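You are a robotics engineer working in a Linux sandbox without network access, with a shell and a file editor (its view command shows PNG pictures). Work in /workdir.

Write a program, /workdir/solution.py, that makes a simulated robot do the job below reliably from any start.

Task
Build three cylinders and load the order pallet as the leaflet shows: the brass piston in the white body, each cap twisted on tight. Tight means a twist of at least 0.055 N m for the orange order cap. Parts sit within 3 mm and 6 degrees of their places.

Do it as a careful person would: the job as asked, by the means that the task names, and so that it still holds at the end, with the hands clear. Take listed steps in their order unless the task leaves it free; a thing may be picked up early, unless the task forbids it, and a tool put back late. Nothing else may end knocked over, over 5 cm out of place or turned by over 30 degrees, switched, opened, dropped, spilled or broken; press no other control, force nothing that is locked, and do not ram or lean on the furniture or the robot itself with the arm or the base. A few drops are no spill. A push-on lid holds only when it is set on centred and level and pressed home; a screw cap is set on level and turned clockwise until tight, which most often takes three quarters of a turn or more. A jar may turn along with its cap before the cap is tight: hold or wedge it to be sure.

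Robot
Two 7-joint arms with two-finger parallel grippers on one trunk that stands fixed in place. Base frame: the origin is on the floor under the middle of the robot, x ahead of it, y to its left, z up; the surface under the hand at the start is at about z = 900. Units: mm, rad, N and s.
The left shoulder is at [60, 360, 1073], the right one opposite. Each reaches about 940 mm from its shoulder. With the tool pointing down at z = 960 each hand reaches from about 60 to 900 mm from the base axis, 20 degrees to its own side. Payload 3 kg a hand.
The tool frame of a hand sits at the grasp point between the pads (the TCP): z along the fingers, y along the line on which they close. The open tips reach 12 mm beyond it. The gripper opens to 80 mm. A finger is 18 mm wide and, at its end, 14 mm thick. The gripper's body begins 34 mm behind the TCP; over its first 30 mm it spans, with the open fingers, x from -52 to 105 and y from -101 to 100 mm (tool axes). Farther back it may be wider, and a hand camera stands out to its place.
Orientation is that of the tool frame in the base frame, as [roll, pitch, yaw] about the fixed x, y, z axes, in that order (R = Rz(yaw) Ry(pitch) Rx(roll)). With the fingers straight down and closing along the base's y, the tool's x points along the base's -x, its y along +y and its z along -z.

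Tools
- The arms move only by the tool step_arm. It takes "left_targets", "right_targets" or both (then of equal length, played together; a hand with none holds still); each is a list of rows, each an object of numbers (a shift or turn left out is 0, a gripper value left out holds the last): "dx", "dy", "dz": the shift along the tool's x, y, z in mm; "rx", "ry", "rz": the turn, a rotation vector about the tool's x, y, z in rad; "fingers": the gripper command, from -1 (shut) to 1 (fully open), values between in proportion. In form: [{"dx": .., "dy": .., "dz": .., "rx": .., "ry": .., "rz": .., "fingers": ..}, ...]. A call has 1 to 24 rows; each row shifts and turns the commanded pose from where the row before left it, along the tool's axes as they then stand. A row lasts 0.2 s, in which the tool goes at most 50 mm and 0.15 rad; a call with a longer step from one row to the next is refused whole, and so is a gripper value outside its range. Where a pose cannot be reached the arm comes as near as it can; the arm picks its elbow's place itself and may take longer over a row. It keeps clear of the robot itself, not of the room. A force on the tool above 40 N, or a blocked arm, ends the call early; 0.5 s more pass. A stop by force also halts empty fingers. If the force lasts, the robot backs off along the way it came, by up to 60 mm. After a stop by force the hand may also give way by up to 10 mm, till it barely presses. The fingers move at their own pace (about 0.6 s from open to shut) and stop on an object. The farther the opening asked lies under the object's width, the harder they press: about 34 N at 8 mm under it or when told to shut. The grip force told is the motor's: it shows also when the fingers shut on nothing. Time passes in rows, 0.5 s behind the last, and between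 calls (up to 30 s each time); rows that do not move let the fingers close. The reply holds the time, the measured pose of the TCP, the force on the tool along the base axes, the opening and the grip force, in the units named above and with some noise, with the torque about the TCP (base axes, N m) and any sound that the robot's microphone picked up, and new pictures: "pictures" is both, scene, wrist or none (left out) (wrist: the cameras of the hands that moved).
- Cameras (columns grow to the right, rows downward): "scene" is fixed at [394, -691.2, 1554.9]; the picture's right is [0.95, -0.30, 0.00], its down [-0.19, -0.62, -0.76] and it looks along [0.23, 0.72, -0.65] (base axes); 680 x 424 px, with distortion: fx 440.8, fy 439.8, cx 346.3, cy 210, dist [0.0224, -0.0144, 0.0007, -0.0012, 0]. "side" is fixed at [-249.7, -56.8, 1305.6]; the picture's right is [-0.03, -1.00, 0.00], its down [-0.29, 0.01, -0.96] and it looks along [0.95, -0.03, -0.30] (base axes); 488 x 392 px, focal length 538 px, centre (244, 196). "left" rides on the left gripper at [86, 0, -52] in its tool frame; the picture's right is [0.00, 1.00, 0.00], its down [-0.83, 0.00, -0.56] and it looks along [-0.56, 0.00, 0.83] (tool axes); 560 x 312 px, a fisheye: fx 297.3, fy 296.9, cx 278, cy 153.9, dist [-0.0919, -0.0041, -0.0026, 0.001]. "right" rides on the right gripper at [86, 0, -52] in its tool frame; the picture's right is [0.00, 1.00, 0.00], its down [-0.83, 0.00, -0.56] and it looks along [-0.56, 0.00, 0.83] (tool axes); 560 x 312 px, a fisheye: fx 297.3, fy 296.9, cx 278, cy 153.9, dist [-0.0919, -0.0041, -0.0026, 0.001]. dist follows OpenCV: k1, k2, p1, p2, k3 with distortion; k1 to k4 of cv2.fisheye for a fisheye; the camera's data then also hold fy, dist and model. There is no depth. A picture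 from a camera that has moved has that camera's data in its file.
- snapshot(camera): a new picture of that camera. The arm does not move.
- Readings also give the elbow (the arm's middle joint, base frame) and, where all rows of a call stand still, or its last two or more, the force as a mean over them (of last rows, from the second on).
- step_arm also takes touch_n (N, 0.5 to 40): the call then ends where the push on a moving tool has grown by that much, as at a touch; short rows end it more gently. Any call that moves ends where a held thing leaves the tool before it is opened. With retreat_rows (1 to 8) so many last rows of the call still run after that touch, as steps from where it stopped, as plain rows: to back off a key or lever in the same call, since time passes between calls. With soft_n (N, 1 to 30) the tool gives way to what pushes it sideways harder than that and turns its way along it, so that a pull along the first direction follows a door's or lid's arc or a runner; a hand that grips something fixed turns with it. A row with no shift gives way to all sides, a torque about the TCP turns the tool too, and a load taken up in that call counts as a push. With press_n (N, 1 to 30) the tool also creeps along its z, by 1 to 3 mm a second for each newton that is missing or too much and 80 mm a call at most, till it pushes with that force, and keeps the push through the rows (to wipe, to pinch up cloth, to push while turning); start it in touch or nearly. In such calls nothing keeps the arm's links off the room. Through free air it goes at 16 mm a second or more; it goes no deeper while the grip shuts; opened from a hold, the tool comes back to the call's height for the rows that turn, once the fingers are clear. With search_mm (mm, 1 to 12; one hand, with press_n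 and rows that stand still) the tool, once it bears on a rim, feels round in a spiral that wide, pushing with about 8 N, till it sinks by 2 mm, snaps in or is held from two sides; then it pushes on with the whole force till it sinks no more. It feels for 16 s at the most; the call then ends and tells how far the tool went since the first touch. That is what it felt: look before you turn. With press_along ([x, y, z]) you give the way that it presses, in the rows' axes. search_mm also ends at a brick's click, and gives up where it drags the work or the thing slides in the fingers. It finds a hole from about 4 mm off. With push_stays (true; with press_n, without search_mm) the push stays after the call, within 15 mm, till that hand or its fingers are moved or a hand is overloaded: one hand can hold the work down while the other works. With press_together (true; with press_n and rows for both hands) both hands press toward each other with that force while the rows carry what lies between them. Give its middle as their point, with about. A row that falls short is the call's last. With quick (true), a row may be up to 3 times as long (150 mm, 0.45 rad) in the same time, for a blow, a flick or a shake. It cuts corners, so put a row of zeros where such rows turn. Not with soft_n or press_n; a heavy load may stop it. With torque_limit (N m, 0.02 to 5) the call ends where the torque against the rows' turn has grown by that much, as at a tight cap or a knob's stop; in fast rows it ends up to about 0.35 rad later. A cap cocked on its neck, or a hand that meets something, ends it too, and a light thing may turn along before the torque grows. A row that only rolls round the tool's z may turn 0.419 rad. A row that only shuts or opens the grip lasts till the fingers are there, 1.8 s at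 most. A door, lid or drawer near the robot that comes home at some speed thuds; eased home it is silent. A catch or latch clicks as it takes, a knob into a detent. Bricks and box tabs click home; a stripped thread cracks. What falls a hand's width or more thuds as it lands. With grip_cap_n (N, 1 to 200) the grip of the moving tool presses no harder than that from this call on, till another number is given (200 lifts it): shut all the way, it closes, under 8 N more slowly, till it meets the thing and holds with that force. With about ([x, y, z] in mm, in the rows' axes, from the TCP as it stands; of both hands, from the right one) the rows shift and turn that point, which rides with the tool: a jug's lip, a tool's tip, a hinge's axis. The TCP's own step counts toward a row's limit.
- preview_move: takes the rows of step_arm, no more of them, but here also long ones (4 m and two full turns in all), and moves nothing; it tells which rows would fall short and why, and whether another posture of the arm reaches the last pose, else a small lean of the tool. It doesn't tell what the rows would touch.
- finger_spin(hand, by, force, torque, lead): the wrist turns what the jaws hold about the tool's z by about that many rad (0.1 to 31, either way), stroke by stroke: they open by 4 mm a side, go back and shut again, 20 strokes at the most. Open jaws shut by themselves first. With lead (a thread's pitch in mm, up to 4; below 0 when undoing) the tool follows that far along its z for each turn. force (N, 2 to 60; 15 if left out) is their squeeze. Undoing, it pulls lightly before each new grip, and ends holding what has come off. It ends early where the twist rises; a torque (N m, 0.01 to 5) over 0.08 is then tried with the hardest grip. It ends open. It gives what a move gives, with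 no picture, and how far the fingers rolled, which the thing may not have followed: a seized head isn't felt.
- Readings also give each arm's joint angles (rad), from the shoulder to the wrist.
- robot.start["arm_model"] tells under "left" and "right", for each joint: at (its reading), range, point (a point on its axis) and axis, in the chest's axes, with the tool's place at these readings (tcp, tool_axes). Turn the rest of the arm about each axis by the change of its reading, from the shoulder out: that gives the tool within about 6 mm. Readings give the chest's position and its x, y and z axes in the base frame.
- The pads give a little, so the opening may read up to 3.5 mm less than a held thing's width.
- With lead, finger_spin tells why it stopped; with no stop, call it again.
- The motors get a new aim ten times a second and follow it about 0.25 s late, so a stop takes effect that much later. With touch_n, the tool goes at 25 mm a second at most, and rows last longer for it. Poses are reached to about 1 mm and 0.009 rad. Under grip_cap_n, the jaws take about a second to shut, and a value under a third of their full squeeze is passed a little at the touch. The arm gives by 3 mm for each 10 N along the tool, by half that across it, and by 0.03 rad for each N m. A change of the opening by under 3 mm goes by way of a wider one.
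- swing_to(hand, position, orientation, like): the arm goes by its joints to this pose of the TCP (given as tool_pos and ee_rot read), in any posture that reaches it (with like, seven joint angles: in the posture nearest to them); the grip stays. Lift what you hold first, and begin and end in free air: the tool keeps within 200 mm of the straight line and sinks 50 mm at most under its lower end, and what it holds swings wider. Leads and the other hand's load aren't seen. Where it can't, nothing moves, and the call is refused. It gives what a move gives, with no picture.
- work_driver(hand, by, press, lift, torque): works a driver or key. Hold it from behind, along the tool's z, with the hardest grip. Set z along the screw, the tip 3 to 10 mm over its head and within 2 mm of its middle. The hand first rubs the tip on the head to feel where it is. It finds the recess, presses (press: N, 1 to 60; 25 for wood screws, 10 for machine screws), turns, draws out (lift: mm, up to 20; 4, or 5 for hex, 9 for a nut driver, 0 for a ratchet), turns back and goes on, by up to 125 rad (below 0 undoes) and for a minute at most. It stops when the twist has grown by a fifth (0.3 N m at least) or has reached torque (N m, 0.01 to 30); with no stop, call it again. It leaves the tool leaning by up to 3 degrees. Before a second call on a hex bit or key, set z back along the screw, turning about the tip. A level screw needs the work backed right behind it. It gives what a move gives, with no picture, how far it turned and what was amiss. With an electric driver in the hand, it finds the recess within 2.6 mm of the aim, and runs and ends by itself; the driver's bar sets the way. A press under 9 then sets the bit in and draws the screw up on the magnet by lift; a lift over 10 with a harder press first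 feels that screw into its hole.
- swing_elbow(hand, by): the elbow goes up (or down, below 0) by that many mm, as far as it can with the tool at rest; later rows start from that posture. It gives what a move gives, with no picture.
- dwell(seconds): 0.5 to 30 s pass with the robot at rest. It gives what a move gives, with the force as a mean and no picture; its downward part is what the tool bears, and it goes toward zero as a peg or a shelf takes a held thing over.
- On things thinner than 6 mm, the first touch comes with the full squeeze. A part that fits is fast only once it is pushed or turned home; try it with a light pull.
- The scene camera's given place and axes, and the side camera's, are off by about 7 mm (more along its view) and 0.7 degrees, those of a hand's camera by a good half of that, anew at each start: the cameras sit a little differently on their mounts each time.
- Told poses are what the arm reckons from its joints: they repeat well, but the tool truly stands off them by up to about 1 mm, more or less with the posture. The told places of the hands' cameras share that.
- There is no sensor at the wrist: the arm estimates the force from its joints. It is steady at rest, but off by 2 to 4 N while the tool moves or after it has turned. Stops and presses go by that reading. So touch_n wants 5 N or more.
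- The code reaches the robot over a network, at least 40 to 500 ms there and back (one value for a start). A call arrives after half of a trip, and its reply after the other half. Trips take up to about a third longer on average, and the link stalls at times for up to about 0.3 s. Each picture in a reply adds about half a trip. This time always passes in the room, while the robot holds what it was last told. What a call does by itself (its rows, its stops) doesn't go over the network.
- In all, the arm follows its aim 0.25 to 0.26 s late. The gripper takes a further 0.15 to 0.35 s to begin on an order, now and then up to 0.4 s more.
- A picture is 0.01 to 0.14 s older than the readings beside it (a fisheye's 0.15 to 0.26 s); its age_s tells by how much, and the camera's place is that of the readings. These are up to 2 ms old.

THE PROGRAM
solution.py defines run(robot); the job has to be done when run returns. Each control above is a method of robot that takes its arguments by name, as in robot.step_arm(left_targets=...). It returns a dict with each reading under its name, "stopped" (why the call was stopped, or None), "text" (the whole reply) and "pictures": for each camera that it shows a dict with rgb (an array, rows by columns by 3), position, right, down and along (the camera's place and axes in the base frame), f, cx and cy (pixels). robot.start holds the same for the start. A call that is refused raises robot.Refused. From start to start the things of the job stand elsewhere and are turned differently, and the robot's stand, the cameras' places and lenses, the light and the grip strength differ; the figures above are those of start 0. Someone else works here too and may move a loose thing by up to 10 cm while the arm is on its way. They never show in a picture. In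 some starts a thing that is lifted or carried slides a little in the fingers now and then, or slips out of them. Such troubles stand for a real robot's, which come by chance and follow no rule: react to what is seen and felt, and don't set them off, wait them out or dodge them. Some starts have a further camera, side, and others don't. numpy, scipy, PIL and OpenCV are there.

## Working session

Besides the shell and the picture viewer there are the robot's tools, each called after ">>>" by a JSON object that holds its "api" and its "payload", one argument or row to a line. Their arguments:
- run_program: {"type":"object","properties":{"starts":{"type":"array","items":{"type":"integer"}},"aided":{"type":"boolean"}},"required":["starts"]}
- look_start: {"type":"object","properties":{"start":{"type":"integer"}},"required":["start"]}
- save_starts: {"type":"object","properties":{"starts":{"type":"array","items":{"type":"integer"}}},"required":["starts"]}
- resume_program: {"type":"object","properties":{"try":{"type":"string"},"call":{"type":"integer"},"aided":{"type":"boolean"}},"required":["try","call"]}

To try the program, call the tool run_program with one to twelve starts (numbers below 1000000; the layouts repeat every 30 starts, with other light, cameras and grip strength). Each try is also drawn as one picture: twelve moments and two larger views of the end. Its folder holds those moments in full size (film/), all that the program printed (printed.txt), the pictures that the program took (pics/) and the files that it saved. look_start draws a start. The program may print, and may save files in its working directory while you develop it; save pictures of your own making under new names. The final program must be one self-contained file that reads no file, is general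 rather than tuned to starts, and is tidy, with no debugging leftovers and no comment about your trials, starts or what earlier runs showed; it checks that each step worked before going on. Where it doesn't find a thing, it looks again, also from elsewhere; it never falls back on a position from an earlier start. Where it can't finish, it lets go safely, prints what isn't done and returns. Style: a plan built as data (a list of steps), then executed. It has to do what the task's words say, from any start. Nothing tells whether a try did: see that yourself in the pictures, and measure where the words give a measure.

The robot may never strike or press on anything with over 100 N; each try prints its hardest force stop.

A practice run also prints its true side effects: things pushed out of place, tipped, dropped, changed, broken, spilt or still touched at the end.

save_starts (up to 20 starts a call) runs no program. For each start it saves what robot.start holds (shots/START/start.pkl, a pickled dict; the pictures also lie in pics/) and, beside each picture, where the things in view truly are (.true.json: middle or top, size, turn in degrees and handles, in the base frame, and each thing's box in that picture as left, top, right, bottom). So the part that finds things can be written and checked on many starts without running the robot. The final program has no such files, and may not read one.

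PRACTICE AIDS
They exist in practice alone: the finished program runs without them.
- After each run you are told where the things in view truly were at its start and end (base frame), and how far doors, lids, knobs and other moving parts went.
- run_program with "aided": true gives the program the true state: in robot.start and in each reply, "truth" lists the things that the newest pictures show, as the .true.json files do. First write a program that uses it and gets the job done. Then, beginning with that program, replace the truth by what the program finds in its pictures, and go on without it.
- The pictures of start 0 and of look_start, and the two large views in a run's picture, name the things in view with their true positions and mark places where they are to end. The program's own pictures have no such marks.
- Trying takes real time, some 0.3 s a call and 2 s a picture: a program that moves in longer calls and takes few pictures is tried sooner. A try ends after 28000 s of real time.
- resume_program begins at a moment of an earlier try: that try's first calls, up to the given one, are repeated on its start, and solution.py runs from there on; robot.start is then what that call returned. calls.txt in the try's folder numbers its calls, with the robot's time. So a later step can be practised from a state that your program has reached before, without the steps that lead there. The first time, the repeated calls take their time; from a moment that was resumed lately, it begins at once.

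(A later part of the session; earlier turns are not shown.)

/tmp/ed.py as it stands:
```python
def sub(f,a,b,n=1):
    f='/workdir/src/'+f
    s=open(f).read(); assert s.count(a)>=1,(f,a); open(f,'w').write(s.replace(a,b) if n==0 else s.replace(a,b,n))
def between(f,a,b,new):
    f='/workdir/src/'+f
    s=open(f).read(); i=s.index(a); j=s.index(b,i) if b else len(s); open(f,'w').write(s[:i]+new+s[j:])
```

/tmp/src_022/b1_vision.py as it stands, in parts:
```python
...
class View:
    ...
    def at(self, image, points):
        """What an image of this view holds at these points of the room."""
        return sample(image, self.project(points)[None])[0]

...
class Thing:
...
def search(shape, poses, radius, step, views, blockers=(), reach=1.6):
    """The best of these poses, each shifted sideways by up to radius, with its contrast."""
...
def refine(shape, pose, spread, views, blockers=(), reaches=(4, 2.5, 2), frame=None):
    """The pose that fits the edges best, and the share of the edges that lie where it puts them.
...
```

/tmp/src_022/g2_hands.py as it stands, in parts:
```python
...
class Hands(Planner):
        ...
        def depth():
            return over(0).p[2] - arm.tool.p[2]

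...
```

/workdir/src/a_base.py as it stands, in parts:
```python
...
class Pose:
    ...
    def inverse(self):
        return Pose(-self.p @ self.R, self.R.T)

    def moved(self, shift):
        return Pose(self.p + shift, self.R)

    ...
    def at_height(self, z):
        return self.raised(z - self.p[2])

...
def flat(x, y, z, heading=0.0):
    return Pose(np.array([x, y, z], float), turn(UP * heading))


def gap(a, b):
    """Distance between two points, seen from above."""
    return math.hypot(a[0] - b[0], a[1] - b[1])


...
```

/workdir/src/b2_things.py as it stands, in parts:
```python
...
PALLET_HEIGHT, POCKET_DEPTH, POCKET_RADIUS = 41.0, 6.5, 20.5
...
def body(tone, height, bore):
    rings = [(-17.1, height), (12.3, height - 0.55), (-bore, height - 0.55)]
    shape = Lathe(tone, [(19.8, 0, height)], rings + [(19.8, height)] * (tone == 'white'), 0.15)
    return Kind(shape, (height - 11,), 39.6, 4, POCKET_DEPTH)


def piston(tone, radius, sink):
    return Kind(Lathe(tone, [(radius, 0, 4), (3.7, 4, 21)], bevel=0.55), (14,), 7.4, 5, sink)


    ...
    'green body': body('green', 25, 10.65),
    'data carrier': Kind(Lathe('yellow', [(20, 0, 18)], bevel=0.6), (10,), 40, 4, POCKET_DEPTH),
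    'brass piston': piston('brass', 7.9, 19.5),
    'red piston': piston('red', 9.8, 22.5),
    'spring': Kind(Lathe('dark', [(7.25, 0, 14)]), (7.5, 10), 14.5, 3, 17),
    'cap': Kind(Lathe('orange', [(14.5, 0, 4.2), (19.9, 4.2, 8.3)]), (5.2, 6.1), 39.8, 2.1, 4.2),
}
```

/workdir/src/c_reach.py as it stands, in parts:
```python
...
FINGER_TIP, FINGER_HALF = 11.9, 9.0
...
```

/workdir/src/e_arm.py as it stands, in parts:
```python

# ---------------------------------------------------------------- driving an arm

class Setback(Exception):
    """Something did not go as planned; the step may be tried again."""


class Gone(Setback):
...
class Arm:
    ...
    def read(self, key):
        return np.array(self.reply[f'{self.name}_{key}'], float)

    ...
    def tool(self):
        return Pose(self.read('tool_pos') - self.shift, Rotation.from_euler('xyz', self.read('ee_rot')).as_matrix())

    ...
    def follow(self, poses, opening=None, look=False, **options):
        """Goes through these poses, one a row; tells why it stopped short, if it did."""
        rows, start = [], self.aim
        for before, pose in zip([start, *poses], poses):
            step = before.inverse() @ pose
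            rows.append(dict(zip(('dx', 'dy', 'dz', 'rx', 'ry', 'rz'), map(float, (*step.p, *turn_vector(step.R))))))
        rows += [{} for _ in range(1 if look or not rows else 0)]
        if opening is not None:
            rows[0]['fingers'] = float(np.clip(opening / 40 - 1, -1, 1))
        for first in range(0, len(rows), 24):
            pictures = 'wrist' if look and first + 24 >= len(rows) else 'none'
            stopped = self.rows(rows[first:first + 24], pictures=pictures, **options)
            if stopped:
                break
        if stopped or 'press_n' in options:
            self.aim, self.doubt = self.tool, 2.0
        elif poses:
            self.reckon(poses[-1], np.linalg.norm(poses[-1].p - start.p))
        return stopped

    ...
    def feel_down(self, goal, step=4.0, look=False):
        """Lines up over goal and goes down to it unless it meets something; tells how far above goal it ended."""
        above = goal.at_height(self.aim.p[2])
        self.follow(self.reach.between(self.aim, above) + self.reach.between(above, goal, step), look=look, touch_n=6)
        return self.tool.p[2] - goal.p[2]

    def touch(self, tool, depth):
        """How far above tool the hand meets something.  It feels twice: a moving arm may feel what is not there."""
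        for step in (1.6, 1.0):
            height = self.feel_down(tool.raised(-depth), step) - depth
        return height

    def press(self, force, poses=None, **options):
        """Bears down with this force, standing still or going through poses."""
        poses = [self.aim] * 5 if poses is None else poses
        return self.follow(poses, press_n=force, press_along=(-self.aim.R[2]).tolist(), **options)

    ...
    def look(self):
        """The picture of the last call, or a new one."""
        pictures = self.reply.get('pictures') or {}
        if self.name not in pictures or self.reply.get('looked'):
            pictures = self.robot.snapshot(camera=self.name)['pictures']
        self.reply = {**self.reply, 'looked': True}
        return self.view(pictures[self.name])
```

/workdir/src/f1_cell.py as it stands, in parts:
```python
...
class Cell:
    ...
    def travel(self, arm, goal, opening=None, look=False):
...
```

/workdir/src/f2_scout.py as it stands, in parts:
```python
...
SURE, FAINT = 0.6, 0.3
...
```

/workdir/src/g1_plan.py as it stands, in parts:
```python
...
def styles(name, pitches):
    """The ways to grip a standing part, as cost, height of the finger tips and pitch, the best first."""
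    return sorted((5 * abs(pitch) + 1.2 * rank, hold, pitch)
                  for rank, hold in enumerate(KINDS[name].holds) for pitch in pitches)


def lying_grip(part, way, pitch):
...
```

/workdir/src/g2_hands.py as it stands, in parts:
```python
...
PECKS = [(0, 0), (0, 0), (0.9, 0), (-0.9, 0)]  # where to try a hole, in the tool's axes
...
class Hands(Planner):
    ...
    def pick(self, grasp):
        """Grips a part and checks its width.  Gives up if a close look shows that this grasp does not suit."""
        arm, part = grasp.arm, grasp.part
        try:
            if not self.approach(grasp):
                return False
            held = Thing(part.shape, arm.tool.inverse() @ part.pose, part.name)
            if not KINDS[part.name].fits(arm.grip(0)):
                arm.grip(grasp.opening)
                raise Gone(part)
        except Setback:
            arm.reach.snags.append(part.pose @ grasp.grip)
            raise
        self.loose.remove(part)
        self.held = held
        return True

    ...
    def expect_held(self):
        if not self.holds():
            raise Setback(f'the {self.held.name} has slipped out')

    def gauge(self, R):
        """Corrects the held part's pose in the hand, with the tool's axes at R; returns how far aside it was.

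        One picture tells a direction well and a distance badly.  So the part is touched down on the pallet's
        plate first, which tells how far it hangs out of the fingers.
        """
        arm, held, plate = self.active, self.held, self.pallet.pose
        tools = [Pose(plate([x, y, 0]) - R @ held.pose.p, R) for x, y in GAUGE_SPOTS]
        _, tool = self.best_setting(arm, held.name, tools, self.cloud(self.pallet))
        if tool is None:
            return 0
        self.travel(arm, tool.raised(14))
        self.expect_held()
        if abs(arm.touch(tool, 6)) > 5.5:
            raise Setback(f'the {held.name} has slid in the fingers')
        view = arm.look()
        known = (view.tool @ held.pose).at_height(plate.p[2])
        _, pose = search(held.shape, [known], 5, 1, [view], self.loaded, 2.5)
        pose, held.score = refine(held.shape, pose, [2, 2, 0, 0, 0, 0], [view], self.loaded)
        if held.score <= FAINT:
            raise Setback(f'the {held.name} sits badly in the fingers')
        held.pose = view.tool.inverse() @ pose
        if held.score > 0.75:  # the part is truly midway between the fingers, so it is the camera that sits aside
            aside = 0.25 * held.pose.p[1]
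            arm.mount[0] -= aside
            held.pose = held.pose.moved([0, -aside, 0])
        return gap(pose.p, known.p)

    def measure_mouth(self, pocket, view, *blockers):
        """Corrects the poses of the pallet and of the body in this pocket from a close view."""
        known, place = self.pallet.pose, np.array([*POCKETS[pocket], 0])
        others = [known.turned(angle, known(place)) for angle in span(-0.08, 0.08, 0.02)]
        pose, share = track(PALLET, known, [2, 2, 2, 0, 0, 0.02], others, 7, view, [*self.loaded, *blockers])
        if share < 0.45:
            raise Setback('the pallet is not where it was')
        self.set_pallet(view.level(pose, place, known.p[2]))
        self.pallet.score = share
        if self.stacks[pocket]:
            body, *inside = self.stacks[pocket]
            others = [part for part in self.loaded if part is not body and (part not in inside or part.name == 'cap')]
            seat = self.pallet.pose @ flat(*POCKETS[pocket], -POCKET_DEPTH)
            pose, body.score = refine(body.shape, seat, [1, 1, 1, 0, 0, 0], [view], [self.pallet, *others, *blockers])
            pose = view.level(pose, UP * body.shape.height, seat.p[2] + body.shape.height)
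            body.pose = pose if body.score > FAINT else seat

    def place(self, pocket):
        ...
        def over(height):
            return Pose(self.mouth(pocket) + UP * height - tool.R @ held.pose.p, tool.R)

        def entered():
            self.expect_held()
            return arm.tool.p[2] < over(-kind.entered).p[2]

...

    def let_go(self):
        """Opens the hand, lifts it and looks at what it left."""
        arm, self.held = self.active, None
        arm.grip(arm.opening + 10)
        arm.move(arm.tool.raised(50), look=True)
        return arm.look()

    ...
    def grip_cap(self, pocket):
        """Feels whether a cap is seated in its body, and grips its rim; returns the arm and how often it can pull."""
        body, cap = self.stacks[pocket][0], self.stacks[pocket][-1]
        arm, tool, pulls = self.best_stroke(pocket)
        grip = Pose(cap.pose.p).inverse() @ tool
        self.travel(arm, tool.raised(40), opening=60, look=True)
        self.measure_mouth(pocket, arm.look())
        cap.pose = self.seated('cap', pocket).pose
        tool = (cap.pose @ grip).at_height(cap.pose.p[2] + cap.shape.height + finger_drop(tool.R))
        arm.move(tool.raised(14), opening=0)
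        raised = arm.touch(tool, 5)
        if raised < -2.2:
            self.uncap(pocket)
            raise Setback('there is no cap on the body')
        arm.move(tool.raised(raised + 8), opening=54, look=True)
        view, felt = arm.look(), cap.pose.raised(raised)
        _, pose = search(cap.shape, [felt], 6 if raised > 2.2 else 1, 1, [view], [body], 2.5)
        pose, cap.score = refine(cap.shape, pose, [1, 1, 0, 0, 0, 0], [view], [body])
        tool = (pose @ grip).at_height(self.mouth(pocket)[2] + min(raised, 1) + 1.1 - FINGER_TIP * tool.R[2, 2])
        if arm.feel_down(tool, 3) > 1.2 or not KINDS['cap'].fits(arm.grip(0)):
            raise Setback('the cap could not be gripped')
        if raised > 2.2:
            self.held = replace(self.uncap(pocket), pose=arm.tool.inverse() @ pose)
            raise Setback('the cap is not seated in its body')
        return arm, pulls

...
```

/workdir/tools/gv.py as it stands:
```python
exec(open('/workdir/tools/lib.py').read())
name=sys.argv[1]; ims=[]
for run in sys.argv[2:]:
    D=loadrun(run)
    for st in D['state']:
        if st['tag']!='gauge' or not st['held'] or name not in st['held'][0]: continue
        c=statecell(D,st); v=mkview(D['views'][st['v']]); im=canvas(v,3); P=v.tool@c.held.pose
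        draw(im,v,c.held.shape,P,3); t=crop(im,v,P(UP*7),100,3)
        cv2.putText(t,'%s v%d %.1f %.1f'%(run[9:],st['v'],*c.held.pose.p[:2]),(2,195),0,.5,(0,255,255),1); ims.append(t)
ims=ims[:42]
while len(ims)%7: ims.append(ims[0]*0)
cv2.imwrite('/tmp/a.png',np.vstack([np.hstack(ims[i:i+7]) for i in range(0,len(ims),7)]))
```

View /tmp/a.png

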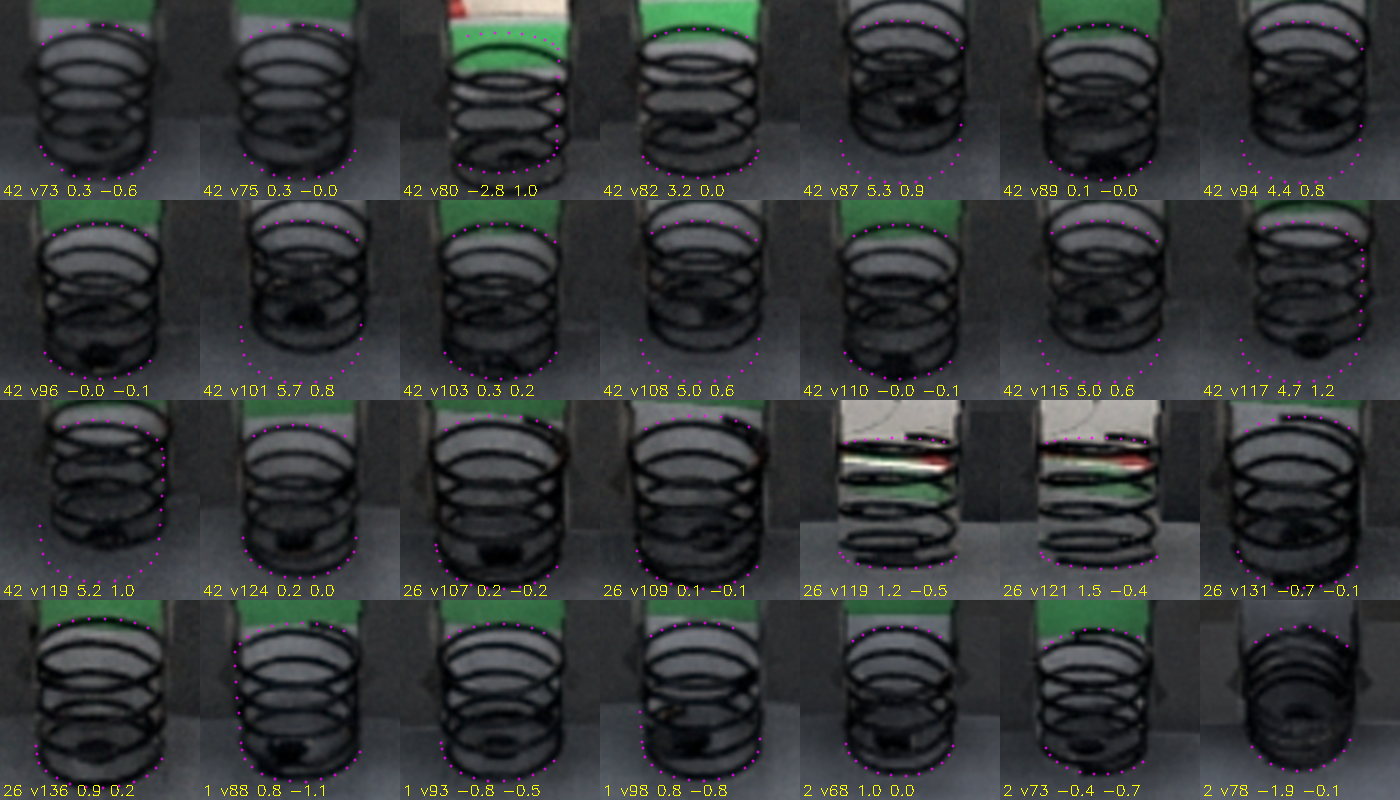

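```bash
cd /workdir; ls -ld --time-style=full-iso runs/023_*/printed.txt runs/022_*/printed.txt | awk '{print $7,$9}'; ls -l --time-style=full-iso runs/023_start1 | head; 
cat > /tmp/e3.py <<'EOF'
exec(open('/workdir/tools/ed.py').read())
sub('e_arm.py',"        rows += [{} for _ in range(1 if look or not rows else 0)]\n","        rows += [{} for _ in range(SETTLING_ROWS if look else not rows)]\n")
sub('e_arm.py',"# ---------------------------------------------------------------- driving an arm\n\n","# ---------------------------------------------------------------- driving an arm\n\nSETTLING_ROWS = 3  # a picture is older than the readings beside it, so the hand has to be at rest well before\n\n\n")
sub('g2_hands.py','''            held = Thing(part.shape, arm.tool.inverse() @ part.pose, part.name)
''','''            held = arm.tool.inverse() @ part.pose
''')
sub('g2_hands.py','''        self.held = held
        return True''','''        self.held = Thing(part.shape, held.moved([0, -held.p[1], 0]), part.name)  # the fingers have centred it
        return True''')
between('g2_hands.py','        self.travel(arm, tool.raised(14))\n        self.expect_held()','    def measure_mouth(','''        self.travel(arm, tool.raised(32))
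        self.expect_held()
        arm.feel_down(tool.raised(5))
        if abs(arm.touch(tool, 6)) > 5:
            raise Setback(f'the {held.name} has slid in the fingers')
        view = arm.look()
        known = (view.tool @ held.pose).at_height(plate.p[2])
        solid = held.name != 'spring'  # a coil's outline is vague, and one turn of it looks like the next
        _, pose = search(held.shape, [known], 5 * solid, 1, [view], self.loaded, 2.5)
        pose, held.score = refine(held.shape, pose, [2, 2 * solid, 0, 0, 0, 0], [view], self.loaded,
                                  frame=flat(*pose.p, view.tool.heading))
        if solid and held.score <= FAINT:
            raise Setback(f'the {held.name} sits badly in the fingers')
        held.pose = view.tool.inverse() @ (pose if held.score > FAINT else known)
        if solid and held.score > 0.75:  # the part is truly midway between the fingers: the camera sits aside
            aside = 0.25 * held.pose.p[1]
            arm.mount[0] -= aside
            held.pose = held.pose.moved([0, -aside, 0])
        return gap(view.tool(held.pose.p), known.p)

''')
between('g2_hands.py','        def entered():','    def let_go(','''        def depth():
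            self.expect_held()
            return over(0).p[2] - arm.tool.p[2]

        for tried, (x, y) in enumerate(PECKS):
            if self.gauge(tool.R) > 2 and tried:
                raise Setback(f'the {held.name} has turned in the fingers')
            self.travel(arm, over(11), look=True)
            self.expect_held()
            self.measure_mouth(pocket, arm.look(), Thing(held.shape, arm.tool @ held.pose))
            tips = (tool.R @ ([0, 0, FINGER_TIP] - held.pose.p))[2]
            aside, deepest = tool.R @ [x, y, 0] * [1, 1, 0], min(kind.sink + 1.5, tips - 0.7)
            arm.feel_down(over(2).moved(aside), 2.5)
            arm.feel_down(over(-deepest).moved(aside), 1)
            if 1 < depth() < min(kind.sink, deepest) - 1.2:  # past the rim, but held up
                arm.feel_down(over(-deepest).moved(aside), 1)
            if depth() > kind.entered:
                return self.let_go()
        arm.press(8, [], search_mm=3)
        if depth() < kind.entered:
            raise Setback(f'the {held.name} does not go in')
        arm.press(1)
        return self.let_go()

''')
sub('g2_hands.py','''        raised = arm.touch(tool, 5)
''','''        raised = arm.touch(tool, 5)
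        if raised > 1.2:
            arm.press(20)
            arm.press(1)
            raised = arm.touch(tool, 5)
''')
sub('b2_things.py',"39.6, 4, POCKET_DEPTH","39.6, 2.5, POCKET_DEPTH")
sub('b2_things.py',"(14,), 7.4, 5, sink","(14,), 7.4, 3, sink")
sub('b2_things.py',"(10,), 40, 4, POCKET_DEPTH","(10,), 40, 2.5, POCKET_DEPTH")
sub('b2_things.py',"14.5, 3, 17","14.5, 2.7, 17")
sub('b2_things.py',"39.8, 2.1, 4.2","39.8, 1.1, 4.2")
sub('g1_plan.py','''    """The ways to grip a standing part, as cost, height of the finger tips and pitch, the best first."""
    return sorted((5 * abs(pitch) + 1.2 * rank, hold, pitch)''','''    """The ways to grip a standing part, as cost, height of the finger tips and pitch, the best first.

    Fingers that are swung forward bring the camera down, where it measures worse.
    """
    return sorted((5.5 * abs(pitch) + pitch + 1.2 * rank, hold, pitch)''')
EOF
python3 /tmp/e3.py; tools/build.sh full; python3 tools/gv.py piston 023_start42 023_start26 023_start1 023_start2
```

```text
09:40:46.946280366 runs/022_start10/printed.txt
09:42:14.726276424 runs/022_start12/printed.txt
09:44:47.698269554 runs/022_start15/printed.txt
09:44:38.366269973 runs/022_start19/printed.txt
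09:48:31.398259508 runs/022_start2/printed.txt
09:41:35.270278196 runs/022_start23/printed.txt
09:26:30.774318816 runs/022_start26/printed.txt
09:40:23.574281415 runs/022_start8/printed.txt
11:28:50.249989208 runs/023_start1/printed.txt
11:46:47.861940814 runs/023_start2/printed.txt
11:33:51.001975702 runs/023_start26/printed.txt
11:30:09.649985642 runs/023_start42/printed.txt
total 40056
-rw-r--r-- 1 agent agent     9812 1970-01-01 00:00:00.000000000 +0000 calls.txt
drwxr-xr-x 2 agent agent     4096 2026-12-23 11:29:57.593986184 +0000 film
-rw-r--r-- 1 agent agent  1369926 1970-01-01 00:00:00.000000000 +0000 film.png
-rw-r--r-- 1 agent agent 39471505 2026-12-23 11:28:50.245989208 +0000 log.pkl
drwxr-xr-x 2 agent agent    12288 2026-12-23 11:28:41.862771193 +0000 pics
-rw-r--r-- 1 agent agent    31932 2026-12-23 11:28:50.249989208 +0000 printed.txt
-rw-r--r-- 1 agent agent    98366 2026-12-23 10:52:07.391778286 +0000 solution.py
2056 solution.py
```

View /tmp/a.png

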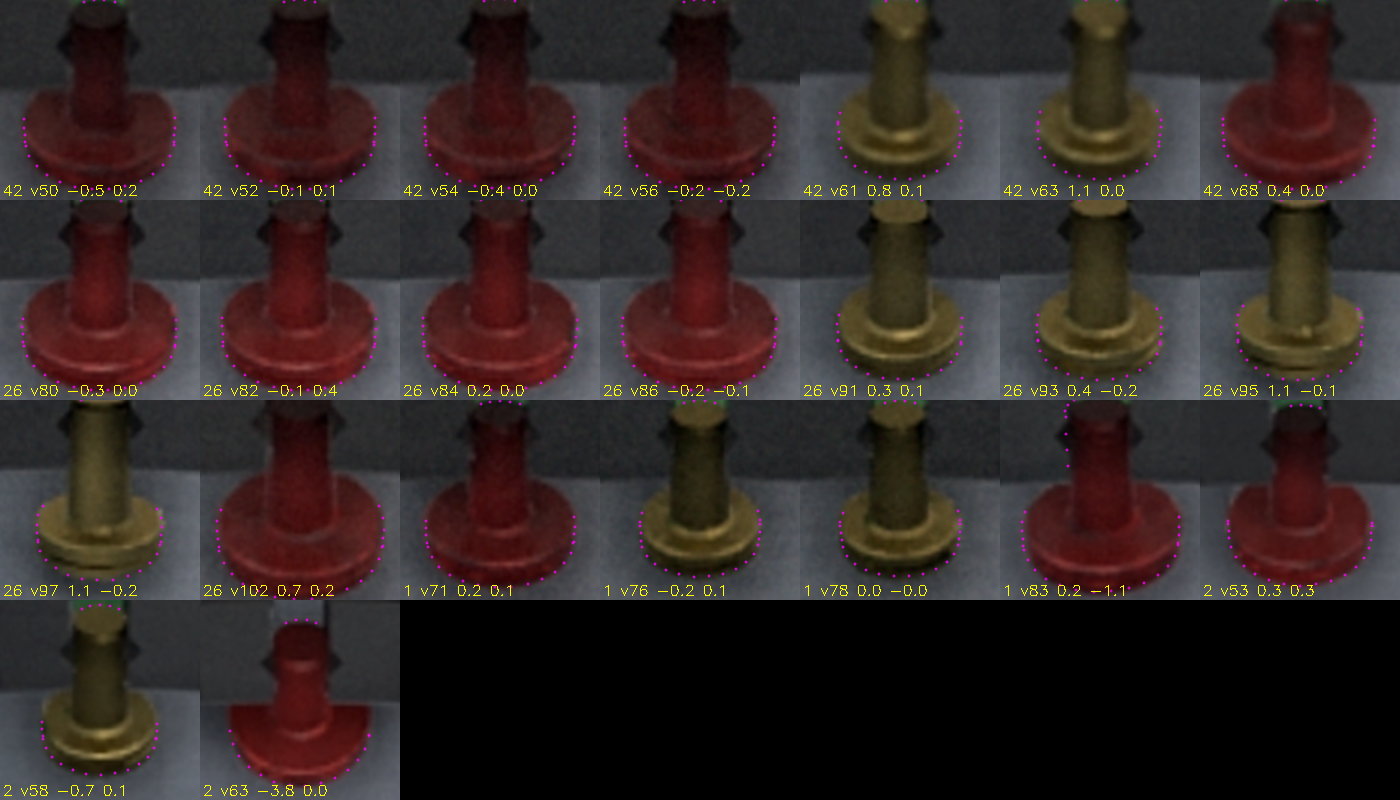

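```bash
cd /workdir
cat > tools/sum.py <<'EOF'
import sys,glob,re
for run in sorted(glob.glob('/workdir/runs/%s_*'%sys.argv[1]),key=lambda r:int(r.split('start')[1])):
    L=[l for l in open(run+'/printed.txt').read().split('\n') if l]
    cur=None; n=0; out=[]
    for l in L:
        m=re.search(r'pick> (\w)\w+ (.*) at.* p(-?[\d.]+)',l)
        if m: cur=m.group(2).split()[-1][:3]+('(%.1f)'%float(m.group(3)) if abs(float(m.group(3)))>.05 else ''); n=0; s=''
        if ' gauge: ' in l: n+=1
        if 'SEARCH' in l: s='S'
        if ' place: ' in l or 'place raised' in l: out.append('.' if n==1 and 'raised' not in l else '%s%d%s%s'%(cur,n,s,'!'*('raised' in l)))
        if 'put_down:' in l: out.append('PD')
    print(run.split('/')[-1],' '.join(out),'|',[l for l in L if l.startswith('END')])
    for l in L:
        if l.startswith(('setback','BUG','not done')) or 'passed its limit' in l and 'stopped:' in l: print('     ',l[:150])
EOF
python3 tools/sum.py 023 | grep -v "^  "
```

```text
023_start1 bod(0.2)4S bod(0.2)3! PD bod4 bod4S . pis2 . . . . cap2 cap(0.4)3! PD . . car(0.1)3 | ['END t 1050.3 476']
023_start2 PD PD bod4S bod4S . . . . . . . . . cap(-0.1)1! PD cap0! PD cap0! PD . | ['END t 1815.5 807']
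023_start26 bod(0.2)4S PD bod4S bod4 pis4 pis4S . spr2 spr(0.4)2! . . . . . car4 | ['END t 1242.7 511']
023_start42 . bod(-0.4)2 bod4 pis4S pis2 . spr2 spr(0.2)2! PD spr2! PD spr2! PD spr2! PD spr2! PD spr3 . cap2 . . . | ['END t 1082.6 488']
```

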